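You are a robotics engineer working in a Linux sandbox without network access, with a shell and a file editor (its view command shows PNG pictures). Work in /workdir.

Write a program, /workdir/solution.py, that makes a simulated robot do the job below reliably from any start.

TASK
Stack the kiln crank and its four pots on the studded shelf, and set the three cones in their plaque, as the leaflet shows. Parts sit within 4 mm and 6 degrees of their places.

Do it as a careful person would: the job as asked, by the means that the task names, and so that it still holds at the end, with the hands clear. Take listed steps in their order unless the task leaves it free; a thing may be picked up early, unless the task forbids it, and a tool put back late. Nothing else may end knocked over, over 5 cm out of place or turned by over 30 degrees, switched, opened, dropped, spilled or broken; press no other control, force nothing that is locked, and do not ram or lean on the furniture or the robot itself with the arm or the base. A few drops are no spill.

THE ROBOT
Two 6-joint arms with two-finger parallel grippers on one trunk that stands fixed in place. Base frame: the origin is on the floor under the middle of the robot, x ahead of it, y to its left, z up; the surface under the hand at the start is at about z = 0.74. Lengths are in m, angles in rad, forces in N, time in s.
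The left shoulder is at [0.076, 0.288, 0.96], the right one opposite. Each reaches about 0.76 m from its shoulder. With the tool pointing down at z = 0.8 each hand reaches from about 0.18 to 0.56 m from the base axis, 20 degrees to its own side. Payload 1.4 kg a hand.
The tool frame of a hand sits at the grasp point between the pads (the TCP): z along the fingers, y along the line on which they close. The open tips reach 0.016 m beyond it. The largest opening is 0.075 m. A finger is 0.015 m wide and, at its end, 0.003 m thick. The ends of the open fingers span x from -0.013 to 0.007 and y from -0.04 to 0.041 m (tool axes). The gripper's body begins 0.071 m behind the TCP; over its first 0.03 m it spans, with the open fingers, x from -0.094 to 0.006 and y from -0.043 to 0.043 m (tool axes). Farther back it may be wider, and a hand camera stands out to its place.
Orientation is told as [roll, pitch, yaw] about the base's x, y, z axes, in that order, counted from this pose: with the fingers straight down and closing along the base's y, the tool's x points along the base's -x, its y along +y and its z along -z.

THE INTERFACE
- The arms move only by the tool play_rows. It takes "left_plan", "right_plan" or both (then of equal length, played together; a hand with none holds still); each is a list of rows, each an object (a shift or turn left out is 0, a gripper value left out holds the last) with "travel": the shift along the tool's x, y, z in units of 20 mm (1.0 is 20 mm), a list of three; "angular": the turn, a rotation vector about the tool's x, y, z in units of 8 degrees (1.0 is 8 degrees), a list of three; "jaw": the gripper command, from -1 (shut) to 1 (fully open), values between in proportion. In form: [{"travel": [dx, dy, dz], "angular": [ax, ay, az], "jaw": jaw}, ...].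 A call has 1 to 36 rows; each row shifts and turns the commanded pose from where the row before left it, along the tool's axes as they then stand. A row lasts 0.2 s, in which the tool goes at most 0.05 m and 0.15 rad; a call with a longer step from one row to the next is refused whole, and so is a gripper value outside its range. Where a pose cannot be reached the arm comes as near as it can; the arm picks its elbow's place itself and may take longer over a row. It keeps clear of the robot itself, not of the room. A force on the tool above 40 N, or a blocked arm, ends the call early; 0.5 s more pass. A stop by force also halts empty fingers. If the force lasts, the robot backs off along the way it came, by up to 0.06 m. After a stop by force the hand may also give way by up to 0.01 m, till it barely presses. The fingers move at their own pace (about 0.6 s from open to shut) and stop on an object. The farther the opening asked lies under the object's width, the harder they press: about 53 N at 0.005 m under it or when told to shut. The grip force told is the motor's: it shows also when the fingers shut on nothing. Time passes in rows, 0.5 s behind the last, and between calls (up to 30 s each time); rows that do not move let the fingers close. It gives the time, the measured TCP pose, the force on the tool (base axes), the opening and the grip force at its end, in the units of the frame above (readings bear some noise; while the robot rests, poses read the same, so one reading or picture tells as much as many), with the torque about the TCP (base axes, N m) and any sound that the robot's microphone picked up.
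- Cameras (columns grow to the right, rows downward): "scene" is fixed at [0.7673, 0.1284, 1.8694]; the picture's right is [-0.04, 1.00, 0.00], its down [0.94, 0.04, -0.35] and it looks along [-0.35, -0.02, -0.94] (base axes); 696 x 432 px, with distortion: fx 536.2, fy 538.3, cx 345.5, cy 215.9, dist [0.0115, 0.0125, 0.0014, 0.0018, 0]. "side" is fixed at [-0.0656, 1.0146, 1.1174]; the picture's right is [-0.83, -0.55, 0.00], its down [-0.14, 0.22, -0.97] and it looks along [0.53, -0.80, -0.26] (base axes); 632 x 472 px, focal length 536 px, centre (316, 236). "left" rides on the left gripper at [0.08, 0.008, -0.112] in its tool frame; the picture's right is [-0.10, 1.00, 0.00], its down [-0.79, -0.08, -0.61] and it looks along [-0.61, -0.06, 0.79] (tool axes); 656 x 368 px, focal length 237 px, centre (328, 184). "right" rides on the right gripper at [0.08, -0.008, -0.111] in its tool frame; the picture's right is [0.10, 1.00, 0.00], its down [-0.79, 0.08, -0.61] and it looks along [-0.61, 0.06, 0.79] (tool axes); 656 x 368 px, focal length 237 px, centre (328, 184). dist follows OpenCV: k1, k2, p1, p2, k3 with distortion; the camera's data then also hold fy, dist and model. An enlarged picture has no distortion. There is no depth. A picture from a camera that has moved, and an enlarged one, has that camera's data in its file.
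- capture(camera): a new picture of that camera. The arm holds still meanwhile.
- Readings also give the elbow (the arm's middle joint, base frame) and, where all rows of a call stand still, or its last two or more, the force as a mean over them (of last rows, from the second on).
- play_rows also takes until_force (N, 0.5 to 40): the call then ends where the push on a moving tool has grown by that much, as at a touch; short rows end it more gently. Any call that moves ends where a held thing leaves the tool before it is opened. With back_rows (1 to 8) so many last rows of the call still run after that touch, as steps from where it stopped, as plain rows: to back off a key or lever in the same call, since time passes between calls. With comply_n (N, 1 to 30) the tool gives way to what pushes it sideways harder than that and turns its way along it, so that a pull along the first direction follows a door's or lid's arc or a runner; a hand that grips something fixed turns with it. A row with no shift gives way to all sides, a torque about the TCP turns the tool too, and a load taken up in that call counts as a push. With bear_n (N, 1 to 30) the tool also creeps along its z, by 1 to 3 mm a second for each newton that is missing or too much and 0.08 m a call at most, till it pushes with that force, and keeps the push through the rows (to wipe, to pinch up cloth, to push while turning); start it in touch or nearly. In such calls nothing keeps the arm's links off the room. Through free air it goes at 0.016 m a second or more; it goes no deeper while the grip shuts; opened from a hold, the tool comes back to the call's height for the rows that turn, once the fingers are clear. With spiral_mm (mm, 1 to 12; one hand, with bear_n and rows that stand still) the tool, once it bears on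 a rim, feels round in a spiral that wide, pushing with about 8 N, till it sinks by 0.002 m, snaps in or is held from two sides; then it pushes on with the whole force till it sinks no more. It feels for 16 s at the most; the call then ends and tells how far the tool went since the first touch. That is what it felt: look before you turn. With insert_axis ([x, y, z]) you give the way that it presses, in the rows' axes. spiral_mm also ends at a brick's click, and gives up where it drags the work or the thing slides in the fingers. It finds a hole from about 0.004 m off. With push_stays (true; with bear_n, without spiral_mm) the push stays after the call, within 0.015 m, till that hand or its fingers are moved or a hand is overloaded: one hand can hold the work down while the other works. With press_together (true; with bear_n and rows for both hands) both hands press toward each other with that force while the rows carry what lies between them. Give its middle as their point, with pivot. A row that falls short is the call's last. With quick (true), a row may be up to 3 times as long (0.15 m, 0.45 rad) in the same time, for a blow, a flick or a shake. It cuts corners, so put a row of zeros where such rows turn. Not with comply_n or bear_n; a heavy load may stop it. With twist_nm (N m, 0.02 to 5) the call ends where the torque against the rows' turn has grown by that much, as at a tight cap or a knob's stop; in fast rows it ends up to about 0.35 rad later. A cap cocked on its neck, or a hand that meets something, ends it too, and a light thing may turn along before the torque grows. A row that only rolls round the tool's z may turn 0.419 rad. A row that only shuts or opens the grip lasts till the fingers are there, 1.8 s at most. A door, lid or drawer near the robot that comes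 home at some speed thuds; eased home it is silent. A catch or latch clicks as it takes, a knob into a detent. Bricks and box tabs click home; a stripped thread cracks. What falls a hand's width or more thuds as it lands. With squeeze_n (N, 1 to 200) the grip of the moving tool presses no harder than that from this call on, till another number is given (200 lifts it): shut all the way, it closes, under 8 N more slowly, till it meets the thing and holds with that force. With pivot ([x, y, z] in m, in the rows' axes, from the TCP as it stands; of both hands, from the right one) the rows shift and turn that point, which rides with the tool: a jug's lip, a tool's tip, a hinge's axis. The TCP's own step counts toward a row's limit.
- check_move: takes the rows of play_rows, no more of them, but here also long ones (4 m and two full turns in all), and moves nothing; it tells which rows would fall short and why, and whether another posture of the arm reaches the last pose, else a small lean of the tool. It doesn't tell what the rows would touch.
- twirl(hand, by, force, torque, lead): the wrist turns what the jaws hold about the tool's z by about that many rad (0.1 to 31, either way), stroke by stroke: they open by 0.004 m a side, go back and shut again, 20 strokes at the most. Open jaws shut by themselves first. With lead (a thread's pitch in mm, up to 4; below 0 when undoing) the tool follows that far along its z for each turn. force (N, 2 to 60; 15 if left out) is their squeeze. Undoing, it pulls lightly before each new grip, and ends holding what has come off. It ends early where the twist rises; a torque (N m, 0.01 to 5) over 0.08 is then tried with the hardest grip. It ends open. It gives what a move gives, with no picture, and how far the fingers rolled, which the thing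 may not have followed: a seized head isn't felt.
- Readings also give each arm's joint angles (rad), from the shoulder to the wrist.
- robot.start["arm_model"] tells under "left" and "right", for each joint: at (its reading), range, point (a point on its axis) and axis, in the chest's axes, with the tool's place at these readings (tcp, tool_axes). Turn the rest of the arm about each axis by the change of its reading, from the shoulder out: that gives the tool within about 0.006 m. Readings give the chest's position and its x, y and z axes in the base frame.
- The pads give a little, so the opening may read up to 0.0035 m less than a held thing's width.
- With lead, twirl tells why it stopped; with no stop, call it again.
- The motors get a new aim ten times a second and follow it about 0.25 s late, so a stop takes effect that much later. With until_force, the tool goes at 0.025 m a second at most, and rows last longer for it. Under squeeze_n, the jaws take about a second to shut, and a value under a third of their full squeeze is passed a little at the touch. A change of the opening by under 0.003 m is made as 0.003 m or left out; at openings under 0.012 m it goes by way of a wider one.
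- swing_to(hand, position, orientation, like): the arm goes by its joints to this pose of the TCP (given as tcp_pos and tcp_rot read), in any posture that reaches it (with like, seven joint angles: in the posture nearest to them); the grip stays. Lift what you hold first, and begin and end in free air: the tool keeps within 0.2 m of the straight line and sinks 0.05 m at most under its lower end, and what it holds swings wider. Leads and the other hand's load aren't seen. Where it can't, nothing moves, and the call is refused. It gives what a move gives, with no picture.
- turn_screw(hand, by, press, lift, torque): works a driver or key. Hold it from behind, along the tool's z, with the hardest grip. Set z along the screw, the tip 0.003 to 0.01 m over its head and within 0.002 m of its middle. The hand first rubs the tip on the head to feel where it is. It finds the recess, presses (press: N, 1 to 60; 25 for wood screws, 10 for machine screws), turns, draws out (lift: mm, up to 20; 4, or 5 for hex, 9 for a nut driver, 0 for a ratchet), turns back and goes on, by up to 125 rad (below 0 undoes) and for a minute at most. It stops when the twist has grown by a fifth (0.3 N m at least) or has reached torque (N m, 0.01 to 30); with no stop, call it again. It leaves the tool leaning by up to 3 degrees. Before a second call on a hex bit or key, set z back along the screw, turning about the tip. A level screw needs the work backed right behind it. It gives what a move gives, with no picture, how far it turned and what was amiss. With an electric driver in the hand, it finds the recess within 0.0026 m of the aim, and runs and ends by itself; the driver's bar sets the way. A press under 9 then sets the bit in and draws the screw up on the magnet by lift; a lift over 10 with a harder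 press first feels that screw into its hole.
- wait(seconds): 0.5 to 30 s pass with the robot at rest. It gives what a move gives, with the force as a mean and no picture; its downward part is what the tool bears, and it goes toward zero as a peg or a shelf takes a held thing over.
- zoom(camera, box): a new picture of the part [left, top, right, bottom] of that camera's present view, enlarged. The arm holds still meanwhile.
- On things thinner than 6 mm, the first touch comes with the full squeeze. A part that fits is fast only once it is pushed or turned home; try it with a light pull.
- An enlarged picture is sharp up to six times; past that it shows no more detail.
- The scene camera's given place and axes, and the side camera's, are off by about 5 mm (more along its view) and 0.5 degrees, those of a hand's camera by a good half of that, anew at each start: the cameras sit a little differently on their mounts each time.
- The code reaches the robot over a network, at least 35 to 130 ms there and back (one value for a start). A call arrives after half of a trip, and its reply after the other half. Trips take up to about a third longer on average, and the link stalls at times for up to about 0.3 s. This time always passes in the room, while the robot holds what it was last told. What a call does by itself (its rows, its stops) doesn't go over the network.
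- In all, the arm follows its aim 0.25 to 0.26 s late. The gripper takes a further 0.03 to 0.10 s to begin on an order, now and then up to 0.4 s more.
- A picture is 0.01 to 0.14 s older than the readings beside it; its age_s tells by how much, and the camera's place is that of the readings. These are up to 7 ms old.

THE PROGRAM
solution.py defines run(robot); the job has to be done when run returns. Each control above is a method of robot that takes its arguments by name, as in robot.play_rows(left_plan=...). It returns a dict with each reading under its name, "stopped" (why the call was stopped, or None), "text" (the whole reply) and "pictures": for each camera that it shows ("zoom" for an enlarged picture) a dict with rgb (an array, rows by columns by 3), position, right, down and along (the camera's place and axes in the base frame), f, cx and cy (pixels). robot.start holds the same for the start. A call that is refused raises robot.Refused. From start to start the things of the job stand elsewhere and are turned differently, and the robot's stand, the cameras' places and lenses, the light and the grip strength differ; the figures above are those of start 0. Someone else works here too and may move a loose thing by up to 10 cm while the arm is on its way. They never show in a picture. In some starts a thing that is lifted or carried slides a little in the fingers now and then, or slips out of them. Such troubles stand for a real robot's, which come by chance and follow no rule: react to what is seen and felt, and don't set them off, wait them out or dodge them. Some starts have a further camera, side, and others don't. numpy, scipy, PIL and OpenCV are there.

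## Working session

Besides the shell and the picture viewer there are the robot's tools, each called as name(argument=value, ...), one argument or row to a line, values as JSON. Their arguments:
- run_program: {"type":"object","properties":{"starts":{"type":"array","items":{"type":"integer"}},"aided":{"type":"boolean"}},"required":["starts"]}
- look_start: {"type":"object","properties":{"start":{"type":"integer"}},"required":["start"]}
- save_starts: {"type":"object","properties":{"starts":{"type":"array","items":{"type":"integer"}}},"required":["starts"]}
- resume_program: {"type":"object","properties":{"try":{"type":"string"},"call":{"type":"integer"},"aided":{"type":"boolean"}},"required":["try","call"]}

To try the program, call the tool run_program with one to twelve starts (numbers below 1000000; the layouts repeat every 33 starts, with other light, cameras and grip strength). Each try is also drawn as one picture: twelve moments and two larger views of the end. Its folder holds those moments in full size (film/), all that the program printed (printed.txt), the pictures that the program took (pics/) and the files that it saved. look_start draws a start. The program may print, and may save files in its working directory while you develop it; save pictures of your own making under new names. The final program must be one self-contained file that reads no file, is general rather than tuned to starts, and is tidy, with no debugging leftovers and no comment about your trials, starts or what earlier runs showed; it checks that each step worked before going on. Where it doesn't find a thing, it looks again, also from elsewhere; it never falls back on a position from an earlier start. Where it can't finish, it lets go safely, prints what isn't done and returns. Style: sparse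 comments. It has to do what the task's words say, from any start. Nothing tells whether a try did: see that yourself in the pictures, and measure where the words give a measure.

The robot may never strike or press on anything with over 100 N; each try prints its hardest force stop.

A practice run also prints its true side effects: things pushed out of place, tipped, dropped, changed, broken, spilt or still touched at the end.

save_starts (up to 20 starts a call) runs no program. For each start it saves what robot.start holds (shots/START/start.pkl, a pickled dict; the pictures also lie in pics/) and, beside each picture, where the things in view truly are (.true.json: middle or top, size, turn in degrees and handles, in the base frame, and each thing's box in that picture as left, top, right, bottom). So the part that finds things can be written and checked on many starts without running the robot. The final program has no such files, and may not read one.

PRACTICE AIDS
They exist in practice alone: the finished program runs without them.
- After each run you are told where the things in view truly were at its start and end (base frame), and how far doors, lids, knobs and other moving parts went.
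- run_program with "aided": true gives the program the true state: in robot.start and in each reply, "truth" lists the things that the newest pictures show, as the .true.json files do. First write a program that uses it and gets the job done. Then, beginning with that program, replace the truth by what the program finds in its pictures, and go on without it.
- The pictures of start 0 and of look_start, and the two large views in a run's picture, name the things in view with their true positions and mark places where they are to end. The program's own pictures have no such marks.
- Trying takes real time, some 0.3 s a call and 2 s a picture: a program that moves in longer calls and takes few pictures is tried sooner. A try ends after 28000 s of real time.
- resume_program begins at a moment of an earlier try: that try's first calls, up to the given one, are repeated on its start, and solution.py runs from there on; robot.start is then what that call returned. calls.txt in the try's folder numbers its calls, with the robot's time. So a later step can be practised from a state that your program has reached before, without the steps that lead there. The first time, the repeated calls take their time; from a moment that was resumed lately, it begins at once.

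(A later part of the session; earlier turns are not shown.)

```bash
cd /workdir && cat src/sight.py
```

```text
from plan import *
from itertools import permutations, product

SURE = 0.55
FLOOR = doubt_of(0.0004, 0.0003, 0.004, 0.004)
PLAY = np.array([0.0012, 0.0006, 0.0004, 0.008, 0.008, 0.025])  # how a held part may lie off its grip
CONE_PLAY = np.array([0.0003, 0.0015, 0.0004, 0.015, 0.04, 0.008])
SLIDES = grid((0.018, 0.001), 0, 0, 0, 0, (0.45, 0.03))
FAR_SLIDES = grid((0.03, 0.0015), (0.012, 0.002), 0, 0, 0, (0.9, 0.05))
LOST = 0.015
UPRIGHT = (0.0, np.eye(3))
RESTS = {
    'setter': [UPRIGHT],
    'plaque': [UPRIGHT, (0.015, FLAT), (0.015, FLAT.T), (0.0159, OVER)],
    **{k: [UPRIGHT, (SHAPES[k].radius, FLAT)] for k in PILLARS},
    **{k: [UPRIGHT, (SHAPES[k].radius, FLAT), (SHAPES[k].height, OVER)] for k in POTS},
    **dict.fromkeys(CONES, [UPRIGHT, (0.0043, rx(-math.pi / 2 - 0.04))]),
}


def zoom_box(lens, middle, times):
    """The box of an enlarged picture round a pixel."""
    size = lens[2]
    half = size / times / 2
    middle = np.clip(middle, half, size - half)
    return [int(round(v)) for v in np.r_[middle - half, middle + half]]


def pixels_in(lens, eye, pts):
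    c = (pts - eye.p) @ eye.R
    return lens[1] + lens[0] * c[..., :2] / np.maximum(c[..., 2:], 1e-3)


def toward(p, ideal, reach):
    """A point moved a little toward where it would ideally be."""
    off = (ideal - p) * [1, 1, 0]
    return np.r_[(p + off * min(1, reach / (np.linalg.norm(off) + 1e-9)))[:2], ideal[2]]


def blur_of(root):
    """The doubt of a camera's direction."""
    return np.linalg.norm(root[3:], axis=1).max()


def grip_twists(arm):
    """Twists of the held body: shifts downward, outward and across the pads, and turns about those ways."""
    p, R = arm.tool()
    out = unit(np.cross(R[:, 1], UP))
    ways = np.c_[np.cross(R[:, 1], out), out, R[:, 1]]
    return np.block([[ways, np.cross(ways.T, arm.held.p - p).T], [np.zeros((3, 3)), ways]])


class Sight:
    """Keeps the room's bodies and the arms' faults in step with the cameras."""

    def __init__(self, robot, arms):
        self.robot, self.arms, self.scene = robot, arms, robot.start['pictures']['scene']
        self.eye = eye_of(self.scene)
        self.room = Room(find_corner(View(self.scene, self.eye)))
        self.lenses = {'scene': lens_of(self.scene), **{arm.hand: arm.lens for arm in arms}}
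        self.suspects, self.refound, self.lost = set(), set(), []

    def picture(self, camera, box=None):
        if box is None:
            return self.robot.capture(camera=camera)['pictures'][camera]
        return self.robot.zoom(camera=camera, box=box)['pictures']['zoom']

    def steady_picture(self, arm):
        """A picture from a hand's camera, taken once the arm has stopped creeping."""
        for _ in range(3):
            picture, (p, R) = self.picture(arm.hand), fk(arm.hand, arm.q)
            if np.linalg.norm(p + R @ arm.camera[0] - picture['position']) < 0.002:
                break
            arm.pause(1)
        return picture

    def mosaic(self):
        """The table in the scene camera, pieced together from enlarged pictures."""
        lens, area = self.lenses['scene'], self.room.area + [-0.03, 0.03]
        spots = spots_in(area, 0.02)
        uv = pixels_in(lens, self.eye, np.vstack([lifted(spots, TABLE), lifted(spots, TABLE + 0.09)]))
        uv = uv[((uv > 0) & (uv < lens[2])).all(1)]
        times = float(np.clip((self.eye.p[2] - TABLE) / lens[0] / 0.0009, 1.5, 6))
        low, span, tile = uv.min(0), np.ptp(uv, axis=0), lens[2] / times * 0.9
        f, centre = lens[0] * times, (lens[1] - low) * times
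        rgb = np.zeros((int(span[1] * times), int(span[0] * times), 3), np.uint8)
        for cell in np.unique((uv - low) // tile, axis=0):
            part = self.picture('scene', zoom_box(lens, low + (cell + 0.5) * tile, times))
            k = f / part['f']
            M = np.c_[k * np.eye(2), centre - 0.5 - k * (np.array([part['cx'], part['cy']]) - 0.5)]
            cv2.warpAffine(np.ascontiguousarray(part['rgb'][:, :, :3]), M, rgb.shape[1::-1], rgb, cv2.INTER_LINEAR,
                           cv2.BORDER_TRANSPARENT)
        return View({'rgb': rgb, 'f': f, 'cx': centre[0], 'cy': centre[1]}, self.eye)

    def survey(self):
        """The first map, from the scene camera."""
        view = self.mosaic()
        for kinds, least in ((('shelf', 'setter'), 0.35), (COUNTS, SURE)):
            self.room.bodies = []
            self.scan(view, kinds, least)
            loose = {b: spread_of(standing_doubt(b, 0.02, 0.05)) for b in self.room.bodies}
            Fit([view], self.room.bodies, loose, spread_of(doubt_of(0.002, 0.012, 0.008, 0.002))).settle()
        self.room.furnish(find_corner(view), np.zeros(3))

    def carried(self):
        return [arm.held for arm in self.arms]

    def missing(self):
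        counts = {**COUNTS, **dict.fromkeys(CONES, 1)}
        return {kind: n - len(self.room.all(kind)) for kind, n in counts.items() if n > len(self.room.all(kind))}

    def admit(self, body):
        body.doubt = standing_doubt(body, 0.002, 0.03)
        self.room.bodies.append(body)

    def suspect(self, bodies):
        """Marks bodies as maybe gone; one with a stack on it cannot be."""
        self.suspects.update(b for b in bodies if b.kind in SOCKETS or not self.room.over(b, self.carried()))

    def lose(self, body):
        for gone in [body] + self.room.cones_in(body, self.carried()):
            self.room.bodies.remove(gone)
            self.suspects.discard(gone)
            self.lost.append(gone)

    def overview(self):
        """The scene camera's view, lined up with the map; marks the bodies that it doesn't show."""
        view, bodies = self.mosaic(), self.room.bodies
        fit = Fit([view], bodies, {b: spread_of(b.doubt) for b in bodies}, spread_of(doubt_of(0.002, 0.004, 0.003, 0.002)))
        fit.settle()
        self.suspect(b for b in bodies for share, count in [fit.support([b])] if share < 0.25 and count > 20)
        return fit

    def close_up(self, camera, view, body):
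        """An enlarged view of a body, from where another view was taken."""
        lens = self.lenses[camera]
        uv = pixels_in(lens, view.eye, body.at(body.shape.corners))
        times = float(np.clip((lens[2] / (1.8 * np.ptp(uv, axis=0) + 16)).min(), 1.6, 5))
        return View(self.picture(camera, zoom_box(lens, (uv.min(0) + uv.max(0)) / 2, times)), view.eye, view.table_tint())

    def sightings(self, view, kind, others, count, near=None):
        """Sightings of a kind in any way that it can rest, on the table or on the stack; best first, as (score, body)."""
        room, found = self.room, []
        levels = [(b.p[2] + top, b.p[:2, None] + [-r, r]) for base, top, r in (('shelf', SHELF_TOP, 0.15), ('setter', PLATE, 0.06))
                  for b in room.all(base)]
        for (z, area), (height, R) in product([(TABLE, room.area)] + levels, RESTS[kind]):
            area = area if near is None else np.clip(near[:2, None] + [-0.11, 0.11], area[:, :1], area[:, 1:])
            found += search(view, kind, area, others, count, Body(kind, SHAPES[kind], (z + height) * UP, R))
        return sorted((f for f in found if room.bears(f[1])), key=lambda f: -f[0])

    def hunt(self, camera, view, blockers, guesses):
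        """Adds the missing bodies that a view shows, at a guess or anywhere, if an enlarged picture bears them out."""
        self.scan(view, [kind for kind in self.missing() if kind in ('shelf', 'rack', *CONES)], blockers=blockers)
        for kind, count in self.missing().items():
            others = self.room.bodies + list(blockers)
            likely = [b.copy() for b in guesses if b.kind == kind and self.room.bears(b) and not clashes(b, others)]
            leads = [(judge(view, b, others, 0.004), b) for b in likely]
            leads += self.sightings(view, kind, others, count)[:count + 2] if kind in RESTS else []
            for score, lead in leads:
                others = self.room.bodies + list(blockers)
                if score > SURE - 0.1 and kind in self.missing() and not clashes(lead, others):
                    close = self.close_up(camera, view, lead)
                    rivals = self.sightings(close, kind, others, 1, lead.p) if kind in RESTS else []
                    score, body = max([(judge(close, lead, others, 0.003), lead)] + rivals, key=lambda f: f[0])
                    if score > SURE:
                        self.admit(body)
                        self.refound.add(body)

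    def scan(self, view, kinds, least=SURE, blockers=()):
        """Adds the missing bodies of these kinds that a view shows."""
        room = self.room
        for kind in kinds:
            count = self.missing().get(kind, 0)
            if count and kind not in CONES:
                for score, body in search(view, kind, room.area, room.bodies + list(blockers), count)[:count]:
                    if score > least:
                        self.admit(body)
        for holder in room.all(*SOCKETS) if set(kinds) & {*CONES, *SOCKETS} else ():
            self.scan_cones(view, holder, blockers)

    def scan_cones(self, view, holder, blockers):
        """Tells the cones in a holder by colour, and which way round a rack stands."""
        room, kinds, options = self.room, [k for k in CONES if k in self.missing()], []
        unsure = holder.kind == 'rack' and not room.cones_in(holder)
        for turn in (0, math.pi)[:1 + unsure] if kinds and holder.lean < 0.1 else ():
            turned = holder.copy(R=holder.R @ rz(turn))
            free = room.free_sockets(turned)
            order = max(permutations(free + [None] * (len(kinds) - len(free)), len(kinds)), key=lambda ps: sum(
                likeness(view, k, p + PROBES[k]).mean() for k, p in zip(kinds, ps) if p is not None))
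            cones = [Body(k, SHAPES[k], p, turned.R) for k, p in zip(kinds, order) if p is not None]
            scores = [judge(view, b, room.bodies + cones + list(blockers), 0.003, 0.1) for b in cones]
            options.append((sum(scores), turned.R, [b for b, score in zip(cones, scores) if score > 0.4]))
        _, R, cones = max(options, key=lambda o: o[0], default=(0, None, []))
        for body in cones:
            holder.R = R
            self.admit(room.socketed(body))

    def find_mount(self, arm):
        """Learns how the hand camera sits from the fingers' edges."""
        eye = Eye(*arm.lens_pose())
        view = View(self.picture(arm.hand, zoom_box(arm.lens, arm.lens[1], 2)), eye)
        eye.p = eye.p + UP
        root = np.diag(SIZES[PART['mount']])
        fit = Fit([view], [Body('fingers', make_finger_edges(arm.width), UP)], {}, root, gap=2)
        fit.sweep(eye, grid((0.01, 0.001), (0.007, 0.001), (0.01, 0.001), 0, 0, 0), 4)
        if fit.settle((6, 5, 4, 3, 2, 2)).support()[0] < 0.4:
            return False
        arm.learn(np.eye(len(arm.x))[PART['mount']], root, fit.twist(eye), fit.covariance(eye))
        return True

    def align(self, arm, view, root):
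        """Fits the map and what the hand holds to a view from the hand's camera."""
        arm.carry()
        eye, held, (p, R) = view.eye, arm.held, arm.tool()
        riders = [Body('gripper', make_gripper(arm.width), p, R)]
        bodies = [b for b in self.room.bodies if np.linalg.norm(b.p - eye.p) < 0.55]
        loose = {b: spread_of(b.doubt) for b in bodies}
        if held is not None:
            loose[held] = grip_twists(arm) * (CONE_PLAY if held.kind in CONES else PLAY)
            riders.append(held)
        fit = Fit([view], bodies, loose, root, riders[:1], riders, gap=3)
        if held is not None:
            fit.anchor(held, p + R @ arm.gripped[0], R @ arm.gripped[1])
        if blur_of(root) > LOST:
            fit.sweep(eye, grid(0, 0, 0, *[(0.12, 0.02)] * 3), 6)
            fit.sweep(eye, grid(*[(0.024, 0.012)] * 2, (0.012, 0.012), *[(0.04, 0.02)] * 3), 5)
        if blur_of(root) > 0.006:
            fit.sweep(eye, grid(*[(0.006, 0.006)] * 3, *[(0.03, 0.01)] * 3), 3)
        return fit.settle((6, 5, 4, 3, 2))

    def chase(self, fit, body, cones, wanted):
        """Tries a standing body, with the cones in it, a little way off if it is wanted or fits badly."""
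        share, count = fit.support([body])
        turn = (0.3, min(0.1, 0.0015 / body.shape.radius)) if body.doubt[5] else 0
        twists = grid(*[(0.026 if body.kind in POTS else 0.012, 0.0012)] * 2, 0, 0, 0, turn)
        if wanted:
            fit.leap(body, twists, 0.06, along=cones)
        elif share < 0.45 and count > 30:
            fit.leap(body, twists, 0.25 if count > 60 else 0.4, spread_of(standing_doubt(body, 0.002, 0.03)), cones)

    def flip(self, fit, holder, cones, wanted):
        """Tries a holder on the table the other way round, with each of its cones in its own socket."""
        share, count = fit.support(cones)
        if holder.lean < 0.1 and grounded(holder) and (share < 0.8 if wanted else share < 0.6 and count > 25):
            shifts = {holder: np.zeros(3), **dict.fromkeys(cones, holder.R @ [0, -0.004, 0])}
            fit.attempt({b: np.r_[shift, math.pi * UP] for b, shift in shifts.items()}, 0.03 if wanted else 0.08)

    def upend(self, fit, body):
        """Tries a round part that may have fallen the other end up."""
        return fit.attempt({body: np.r_[barrel(body.kind) * body.R[:, 2], math.pi * body.R[:, 1]]}, 0.05)

    def follow_slide(self, fit, arm):
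        """Tries the held part at other places in the fingers; returns whether it lies at one."""
        held, (p, R), ways = arm.held, arm.tool(), grip_twists(arm)
        slid = fit.leap(held, SLIDES @ ways.T, 0.1)
        if fit.support([held])[0] < 0.45:
            slid |= fit.leap(held, FAR_SLIDES @ ways.T, 0.2)
        if held in self.refound and held.kind in POTS + PILLARS:
            slid |= self.upend(fit, held)
        if held.kind in CONES and fit.support([held])[0] < 0.82:
            slid |= fit.attempt({held: np.r_[2 * R[:, 1] * ((p - held.p) @ R[:, 1]), math.pi * held.R[:, 2]]}, 0.1)
        return slid

    def look(self, arm, focus=(), target=None):
        """Corrects the arm, what it holds and the bodies in view from its camera; a focus is also seen enlarged."""
        picture, held = self.steady_picture(arm), arm.held
        eye, root, J = arm.expect()
        cones = {b: self.room.cones_in(b, [held]) for b in self.room.bodies if b is not held}
        seated = sum(cones.values(), [])
        fit = self.align(arm, View(picture, eye), root)
        standing = [b for b in fit.bodies if b is not held]
        near = [b for b in standing if b not in seated and np.linalg.norm(b.p - eye.p) < 0.28 and blur_of(root) < LOST]
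        for body in near:
            self.chase(fit, body, cones[body], target in (body, *cones[body]))
        if focus:
            uv = pixels_in(arm.lens, eye, np.vstack([b.at(b.shape.corners) for b in focus]))
            times = float(np.clip((arm.lens[2] / (np.ptp(uv, axis=0) + 16)).min(), 1.6, 4))
            box = zoom_box(arm.lens, (uv.min(0) + uv.max(0)) / 2, times)
            fit.views.append(View(self.picture(arm.hand, box), eye))
            fit.again((6, 4, 3, 2))
        for body in (b for b in near if b.kind in SOCKETS):
            self.flip(fit, body, cones[body], target in (body, *cones[body]))
        if target in self.refound and (target.kind in POTS or target.kind in PILLARS and target.lean > FALLEN):
            self.upend(fit, target)
        slid = held is not None and self.follow_slide(fit, arm)
        astray = [b for b in standing for share, count in [fit.support([b])]
                  if share < 0.35 and count > 30 and np.linalg.norm(b.p - eye.p) < 0.4]
        if astray:
            fit.without(astray)
        share, count = fit.support([b for b in standing if b not in astray])
        proven = share >= 0.5 and count >= 60 * (1 + len(astray))
        if not proven and (blur_of(root) > LOST or len(astray) > 2 or (count >= 60 and share < 0.45)):
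            fit.undo()
            self.suspect(astray if blur_of(root) < LOST else ())
            return None
        arm.learn(J, root, fit.twist(eye), fit.covariance(eye))
        if held is not None:
            arm.hold(held, slid)
        self.suspect(astray)
        for body in standing:
            share, count = fit.support([body])
            if share > 0.55 and count > 15:
                self.suspects.discard(body)
                body.doubt = np.maximum(np.sqrt(np.diag(fit.covariance(body))), FLOOR) * (body.doubt > 0)
        for cone in seated:  # it has little play in its socket
            home = self.room.socketed(cone)
            turn = wrap(cone.yaw - home.yaw, PERIODS[cone.kind])
            cone.p, cone.R = toward(home.p, cone.p, 0.0005), rz(cone.yaw - turn + np.clip(turn, -0.03, 0.03))
        return fit

    def vantages(self, arm, spots, weights):
        """Postures from which the hand camera sees most of these points, best first, with what each one sees."""
        az, r, z, tilt, roll = (a.ravel() for a in np.meshgrid(
            np.arange(-1.4, 1.5, 0.2), (0.16, 0.23, 0.3, 0.38, 0.46), (0.88, 0.94, 1.01), (-0.3, 0.0, 0.3), (-0.9, 0.0, 0.9)))
        R = rz(az) @ ry(-tilt) @ rz(roll) @ R0
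        p = arm_root(arm.hand) * [1, 1, 0] + np.c_[r * np.cos(az), r * np.sin(az), z]
        q = arm.rough_joints(p, R)
        usable = within(q, 0.1)
        p, R, q = p[usable], R[usable], q[usable]
        at, axes = arm.lens_pose()
        c = (spots - (p + R @ at)[:, None]) @ (R @ axes)
        uv = arm.lens[1] + arm.lens[0] * c[..., :2] / np.maximum(c[..., 2:], 1e-3)
        far = np.linalg.norm(c, axis=2)
        seen = ((uv > 25) & (uv < arm.lens[2] - 25)).all(2) * np.clip((0.55 - far) / 0.25, 0, 1)
        found, blocks = [], [b for b in self.room.bodies if b.p[2] > TABLE + 0.01]
        best = np.argsort(-seen @ weights)[:120]
        best = best[self.room.sweep_gaps(arm, q[best], OPEN, None)[1] > 0.018][:25] if len(best) else best
        for k in best:
            gripper = Body('gripper', make_gripper(arm.width), p[k], R[k])
            found.append((q[k], seen[k] * ~hidden(Eye(p[k] + R[k] @ at, R[k] @ axes), spots, blocks + [gripper])))
        return sorted(found, key=lambda f: -f[1] @ weights)
```

```bash
cd /workdir && cat src/room.py src/find.py; cat drops.py
```

```text
from find import *
from arm import *
import heapq

NO_MARGIN = 0.02


def block(xs, ys, zs):
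    return np.array([(x, y, z) for x in xs for y in ys for z in zs], float)


# What stands round the work, from the table's near right corner.
FURNITURE = [
    block((0.03, 0.4), (-0.8, -0.05), (0.3, 1.09)),
    block((0.35, 1.0), (-0.8, -0.035), (0.3, 1.2)),
    block((0.412, 0.7), (0.08, 0.57), (0.7, 1.035)),
    np.array([(x, y, z) for y in (0.52, 1.02) for x, z in ((0.375, 0.7), (0.55, 1.025), (0.8, 1.025), (0.8, 0.7))]),
    block((0.3, 1.0), (1.1, 1.8), (0.3, 0.92)),
]
TRUNK = [block((-0.15, 0.168), (-0.44, 0.44), (0.76, 0.866)), block((-0.08, 0.03), (-0.05, 0.05), (0.8, 1.8))]


def lowest(body):
    return body.at(body.shape.corners)[:, 2].min()


def grounded(body):
    """Whether a part rests on the bare table."""
    return lowest(body) < TABLE + 0.006


class Room:
    """What is known of the table, and the ways of an arm through it."""

    def __init__(self, corner):
        self.bodies = []
        self.furnish(corner, np.zeros(3))

    def furnish(self, corner, stand):
        self.corner = np.array(corner)
        self.area = np.c_[self.corner, self.corner + BENCH]
        self.fixed = [Solid(f + np.r_[self.corner, 0]) for f in FURNITURE] + [Solid(f + stand) for f in TRUNK]

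    def all(self, *kinds):
        return [b for b in self.bodies if b.kind in kinds]

    def one(self, kind):
        return next(iter(self.all(kind)), None)

    def over(self, body, skip=()):
        """The bodies that stand on one, or above it."""
        return [b for b in self.bodies if b not in skip and b.p[2] > body.p[2] + 0.003
                and math.dist(b.p[:2], body.p[:2]) < max(b.shape.radius, body.shape.radius)]

    def bears(self, body):
        """Whether the table or a part of the stack lies right under a body."""
        feet = body.at(STUDS if body.kind == 'setter' else [body.shape.height / 2 * UP])
        feet[:, 2] = lowest(body) - 0.004
        return grounded(body) or any(solid.depth(b.local(feet)).min() < 0 for b in self.all('shelf', 'setter', *PILLARS)
                                     if b is not body for solid in b.shape.solids)

    def cones_in(self, holder, skip=()):
        """The cones that stand in a body's sockets."""
        return [b for b in self.all(*CONES) if b not in skip and b.lean < 0.1
                and any(math.dist(b.p, holder.at(at)) < 0.004 for at in SOCKETS.get(holder.kind, ()))]

    def free_sockets(self, holder, skip=()):
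        cones = [b for b in self.all(*CONES) if b not in skip]
        return [p for p in holder.at(SOCKETS[holder.kind]) if all(math.dist(p, b.p) > 0.012 for b in cones)]

    def socketed(self, body):
        """A cone's pose in the socket that it stands at; any other pose as it is."""
        for holder in self.all(*SOCKETS) if body.kind in CONES else ():
            for at in holder.at(SOCKETS[holder.kind]):
                if math.dist(body.p, at) < 0.012:
                    return body.copy(at, holder.R)
        return body

    def on_table(self, pts, border):
        return ((pts[..., :2] > self.area[:, 0] + border) & (pts[..., :2] < self.area[:, 1] - border)).all(-1)

    def gaps(self, balls, skip=(), other=None):
        """For sets of balls (set, ball, 4), the gap to each obstacle near by, as rows."""
        flat, rows = balls.reshape(-1, 4).astype(np.float32), []
        pts, radii = flat[:, :3], flat[:, 3]
        low, high = (np.ascontiguousarray(pts.T) + s * (radii + NO_MARGIN) for s in (-1, 1))

        def near(a, b):
            return np.flatnonzero(((low < b[:, None].astype(np.float32)) & (high > a[:, None].astype(np.float32))).all(0))

        def add(found, gap):
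            row = np.full(len(flat), NO_MARGIN, np.float32)
            row[found] = gap - radii[found]
            rows.append(row.reshape(len(balls), -1).min(1))

        for solid in self.fixed:
            found = near(solid.corners.min(0), solid.corners.max(0))
            add(found, solid.depth(pts[found]))
        for body in self.bodies:
            corners = body.at(body.shape.corners)
            found = near(corners.min(0), corners.max(0)) if body not in skip else ()
            if len(found):
                local = body.local(pts[found])
                add(found, np.min([s.depth(local) for s in body.shape.solids], 0))
        if other is not None:
            theirs = other.balls(other.q[None], OPEN)[1][0]
            theirs = theirs[theirs[:, 3] > 0.012]
            found = near(theirs[:, :3].min(0) - 0.08, theirs[:, :3].max(0) + 0.08)
            add(found, (cdist(pts[found], theirs[:, :3]) - theirs[:, 3]).min(1) - 0.025)
        return np.array(rows)

    def sweep_gaps(self, arm, path, width, other):
        """Tool places and least gaps along joint waypoints, with what the arm holds."""
        pts, balls = arm.balls(np.array(path), width, loaded=True)
        gap = self.gaps(balls, [arm.held], other).min(0)
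        gap = np.minimum(gap, (balls[..., 2] - balls[..., 3]).min(1) - TABLE)
        return pts, np.minimum(gap, own_gap(arm.hand, balls))

    def route(self, arm, goal, other, width):
        """Joint waypoints from where the arm stands to a goal, or None."""
        for ways, margin in ((1, 0.015), (8, 0.015), (8, 0.007)):
            nodes = [arm.q, goal] + arm.detours(arm.q, ways) + arm.detours(goal, ways) + arm.havens()
            path = self.link(arm, nodes, other, width, margin)
            if path:
                return path
        return None

    def link(self, arm, nodes, other, width, margin):
        """The shortest free way from the first posture to the second, kept over the table when the arm carries something."""
        at, gap = self.sweep_gaps(arm, nodes, width, other)
        ends = np.minimum(gap[:2], margin) - 0.002
        carried = arm.held is not None
        border = min(0.0, *((p[:2] - self.corner).min() - 0.01 for p in at[:2]))

        def length(i, j):
            high = max(at[i, 2], at[j, 2]) - max(at[0, 2], at[1, 2])
            return np.linalg.norm(at[i] - at[j]) + 0.1 * np.linalg.norm(nodes[i] - nodes[j]) + 0.03 + carried * max(high, 0)

        def free(i, j):
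            n = 2 + int(max(np.linalg.norm(at[i] - at[j]) / 0.01, np.abs(nodes[i] - nodes[j]).max() / 0.05))
            pts, gaps = self.sweep_gaps(arm, np.linspace(nodes[i], nodes[j], n), width, other)
            need = (ends + 0.2 * cdist(pts, at[:2])).min(1)
            return (gaps >= np.minimum(need, margin)).all() and (not carried or self.on_table(pts, border).all())

        usable = [0, 1] + [k for k in range(2, len(nodes)) if gap[k] > ends.min()]
        queue, done = [(0.0, 0.0, [0])], set()
        while queue:
            _, cost, way = heapq.heappop(queue)
            if way[-1] in done or (len(way) > 1 and not free(*way[-2:])):
                continue
            if way[-1] == 1:
                return [nodes[k] for k in way[1:]]
            done.add(way[-1])
            for k in set(usable) - done:
                step = cost + length(way[-1], k)
                heapq.heappush(queue, (step + (length(k, 1) if k != 1 else 0), step, way + [k]))
        return None
from vision import *

# Log red/green, log blue/green and log green, all against the table's: middles and spreads.
TINTS = {
    'shelf': ((0.28, -0.26, 0.25), (0.06, 0.07, 0.3)),
    'setter': ((0.41, -0.49, 0.1), (0.06, 0.09, 0.35)),
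    'plaque': ((0.33, -0.38, 0.1), (0.06, 0.08, 0.35)),
    'rack': ((0.35, -0.43, 0.15), (0.06, 0.09, 0.35)),
    'blue': ((0.135, -0.09, 0.1), (0.045, 0.06, 0.3)),
    'green': ((0.16, -0.32, -0.12), (0.045, 0.08, 0.45)),
    'pink': ((0.37, -0.19, -0.08), (0.07, 0.05, 0.45)),
    'yellow': ((0.29, -0.42, 0.08), (0.055, 0.11, 0.42)),
    'short': ((0.3, -0.33, -0.65), (0.07, 0.11, 0.55)),
    'tall': ((0.74, -0.87, -0.8), (0.13, 0.3, 0.55)),
    'red': ((1.15, -0.65, -1.1), (0.3, 0.25, 0.7)),
    'teal': ((-0.55, -0.3, -0.7), (0.35, 0.2, 0.7)),
    'purple': ((0.7, 0.25, -1.1), (0.3, 0.25, 0.7)),
}
COUNTS = {'shelf': 1, 'setter': 3, 'rack': 1, 'plaque': 1, 'pink': 1, 'green': 1, 'yellow': 1, 'blue': 1, 'tall': 3,
          'short': 6}
BENCH = np.array([0.42, 1.08])
FALLEN, SOCKET = 0.4, 0.0051
SOCKETS = {kind: [(k * pitch, 0.002, SOCKET) for k in (-1, 0, 1)] for kind, pitch in (('rack', 0.036), ('plaque', 0.028))}
POTS, PILLARS, CONES = ('blue', 'pink', 'green', 'yellow'), ('tall', 'short'), ('red', 'teal', 'purple')
PERIODS = {'shelf': 2 * math.pi, 'rack': 2 * math.pi, 'plaque': 2 * math.pi, 'setter': 2 * math.pi / 3,
           **dict.fromkeys(CONES, 2 * math.pi / 3)}
PROBES = {
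    'shelf': lifted(np.vstack([[0, 0], oblong(0.09, 0.103, (0, -0.022)), polygon(0.09, 8, 0, (0, -0.022))]), 0.016),
    'setter': lifted(np.vstack([[0, 0]] + [polygon(r, 3, THIRDS[0]) for r in (0.04, 0.058, 0.083)]
                               + [polygon(0.022, 3, -THIRDS[0])]), PLATE),
    'plaque': lifted(np.vstack([oblong(0.014, 0.009), oblong(0.04, 0.01)]), 0.0159),
    'rack': lifted(np.vstack([oblong(0.018, 0.015), oblong(0.05, 0.015), oblong(0.05, 0.005)]), 0.0158),
    'blue': np.vstack([lifted(polygon(0.0248, 7, 100 * z), z) for z in (0.056, 0.052)]),
    **dict.fromkeys(('pink', 'green'), np.vstack([lifted(polygon(0.0258, 7, 75 * z), z) for z in (0.024, 0.018)])),
    'yellow': lifted(polygon(0.025, 12), 0.032),
    'tall': np.vstack([lifted(polygon(0.008, 3, 20 * z), z) for z in (0.008, 0.035, 0.066)] + [[0, 0, 0.085]]),
    'short': np.vstack([lifted(polygon(0.008, 3, 30 * z), z) for z in (0.008, 0.022, 0.036)] + [[0, 0, 0.055]]),
    **dict.fromkeys(CONES, np.outer([0.02, 0.028, 0.036, 0.044, 0.052], UP)),
}


def likeness(view, kind, pts):
    """How much the picture has the colour of this kind at these points."""
    uv = view.project(pts)
    tint = lookup(view.tint(), uv)
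    far = sum(((tint[..., k] - middle) / spread) ** 2 for k, (middle, spread) in enumerate(zip(*TINTS[kind])))
    return np.exp(-0.35 * far) * view.inside(uv, 0)


def spots_in(area, step):
    xs, ys = (np.arange(a, b, step) for a, b in area)
    return np.stack(np.meshgrid(xs, ys, indexing='ij'), -1).reshape(-1, 2)


def find_corner(view):
    """The table's near right corner, from where its blue begins and ends."""
    step = 0.002
    xs, ys = np.arange(0.05, 0.8, step), np.arange(-0.7, 1.0, step)
    uv = view.project(np.stack(np.broadcast_arrays(xs[:, None], ys[None], TABLE), -1))
    tint = lookup(view.tint(), uv)
    top = np.where(view.inside(uv, 0), np.clip((tint[..., 1] - tint[..., 0] + 0.3) / 0.15, 0, 1), np.nan)

    def rises(field):
        change = np.nan_to_num(field[8:] - field[:-8]).mean(1)
        return np.convolve(change, np.hanning(9), 'same')

    near = xs[4 + rises(top[xs < 0.5][:, (ys > -0.3) & (ys < 0.7)]).argmax()]
    across, width = rises(top[(xs > near) & (xs < near + BENCH[0])].T), round(BENCH[1] / step)
    return np.array([near, ys[4 + (across[:-width] - across[width:]).argmax()]])


def proposals(view, kind, area, rest, count):
    """The likeliest places and turns by colour alone; rest is the part's pose on a level at the origin."""
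    period = PERIODS.get(kind, 0) if rest.R[2, 2] > 0.9 else 2 * math.pi
    probes, size = rest.at(PROBES[kind]), SHAPES[kind].radius
    step = 0.0025 if size < 0.04 else 0.005
    spots = lifted(spots_in(area, step), 0.0)
    if period:
        hub = probes.mean(0) * UP + lifted(polygon(0.012, 4), 0.0) * (size > 0.04)
        spots = spots[likeness(view, kind, spots[:, None] + hub).max(1) > 0.2]
    yaws = np.arange(0, period, 0.13) if period else [0.0]
    scores = np.array([likeness(view, kind, spots[:, None] + probes @ rz(a).T).mean(1) for a in yaws])
    best, turn, found = scores.max(0), scores.argmax(0), []
    while len(found) < count and len(best) and best.max() > 0.25:
        k = best.argmax()
        found.append(rest.copy(spots[k] + rz(yaws[turn[k]]) @ rest.p, rz(yaws[turn[k]]) @ rest.R))
        best[np.linalg.norm(spots - spots[k], axis=1) < max(0.6 * size, 0.012)] = 0
    return found


def standing_doubt(body, shift, turn):
    """The doubt of a body that rests on a level; an upright round one has no turn."""
    return doubt_of(shift, turn=turn * (body.kind in PERIODS or FALLEN < body.lean < 2.7))


def judge(view, body, others, span=0.008, swing=0.12):
    """Fits a body that rests on a level to one view; returns how well its edges and colour agree."""
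    pixel = np.linalg.norm(body.p - view.eye.p) / view.f
    view = view.around(body.at(body.shape.corners), 12 + 1.5 * span / pixel)
    if view is None:
        return 0.0
    doubt = standing_doubt(body, 0.01, 0.05 + swing)
    fit = Fit([view], [body], {body: spread_of(doubt)}, spread_of(doubt_of()), others, gap=max(2.0, 0.002 / pixel, 0.04 * body.shape.radius / pixel))
    if not fit.traces:
        return 0.0
    step = max(0.0015, pixel)
    turn = (swing, min(0.12, step / body.shape.radius)) if doubt[5] else 0
    fit.sweep(body, grid((span, step), (span, step), 0, 0, 0, turn), min(step / pixel, 6))
    share, count = fit.settle((5, 3, 2)).support()
    tint = np.sort(likeness(view, body.kind, body.at(PROBES[body.kind])))
    return share * count / (count + 4) * min(1.0, 0.3 + 1.4 * tint[len(tint) // 4:].mean())


def clashes(body, others):
    """Whether a body would stand in another."""
    def enters(one, other):
        pts = other.local(one.at(np.vstack([PROBES[one.kind]] + [0.005 * UP] * (one.kind in POTS))))
        return min(s.depth(pts).min() for s in other.shape.solids) < -0.002

    return any(enters(body, b) or enters(b, body) or math.dist(body.p, b.p) < 0.005 for b in others if b.kind in PROBES)


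def barrel(kind):
    """A round part's length without its peg."""
    return SHAPES[kind].height - PEG * (kind in PILLARS)


def search(view, kind, area, others, count=1, rest=None):
    """Sightings of a kind in an area, best first, as (score, body)."""
    rest = rest or Body(kind, SHAPES[kind], TABLE * UP)
    found = []
    for body in proposals(view, kind, area, rest, 2 * count + 4):
        if clashes(body, others):
            continue
        options = [body]
        if kind in ('shelf', 'rack', 'plaque') or rest.R[2, 2] < 0.9:
            middle = body.at((0, -0.0222 * (kind == 'shelf'), body.shape.height / 2))
            for a in (1, 2, 3) if kind == 'shelf' else (2,):
                turn = rz(a * math.pi / 2)
                options.append(body.copy(middle + turn @ (body.p - middle), turn @ body.R))
        if kind in PILLARS and rest.R[2, 2] < 0.9:
            options += [b.copy(b.at(barrel(kind) * UP), rz(math.pi) @ b.R) for b in options]
        span = 0.018 if kind == 'shelf' else 0.008
        found.append(max(((judge(view, b, others, span), b) for b in options), key=lambda f: f[0]))
    kept = []
    for score, body in sorted(found, key=lambda f: -f[0]):
        if not clashes(body, others + [b for _, b in kept]):
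            kept.append((score, body))
    return kept
# dev only: lets chosen parts fall during the carry, to practise the recovery
import sys; sys.path.insert(0,'/workdir')
import dev; from dev import *
def run(robot,odds,most=3,resume=None):
    rng=np.random.default_rng(int(abs(robot.start['right_tcp_pos'][0])*1e4)+int(abs(robot.start['left_tcp_pos'][1])*1e4)); st={'n':0,'armed':None}
    if not hasattr(Arm,'play0'): Arm.play0=Arm.play; Job.deliver0=Job.deliver
    def deliver(job,arm,index):
        st['armed']=arm.held if st['n']<most and not grounded(job.move.goal) and rng.random()<odds.get(arm.held.kind,0) and arm.held not in st else None
        return Job.deliver0(job,arm,index)
    def play(arm,aims,**o):
        if aims and arm.held is not None and arm.held is st['armed']:
            st['armed']=None; st['n']+=1; st[arm.held]=1
            Arm.play0(arm,aims[:max(1,int(len(aims)*rng.uniform(0.1,0.65)))],**o); say('DROP',arm.held.kind,mm(arm.held.p))
            w=arm.width; arm.grip(min(w+0.02,OPEN)); arm.grip(0); arm.stopped='dev drop'
            return
        return Arm.play0(arm,aims,**o)
    Arm.play=play; Job.deliver=deliver
    dev.main(robot,resume=resume)
```

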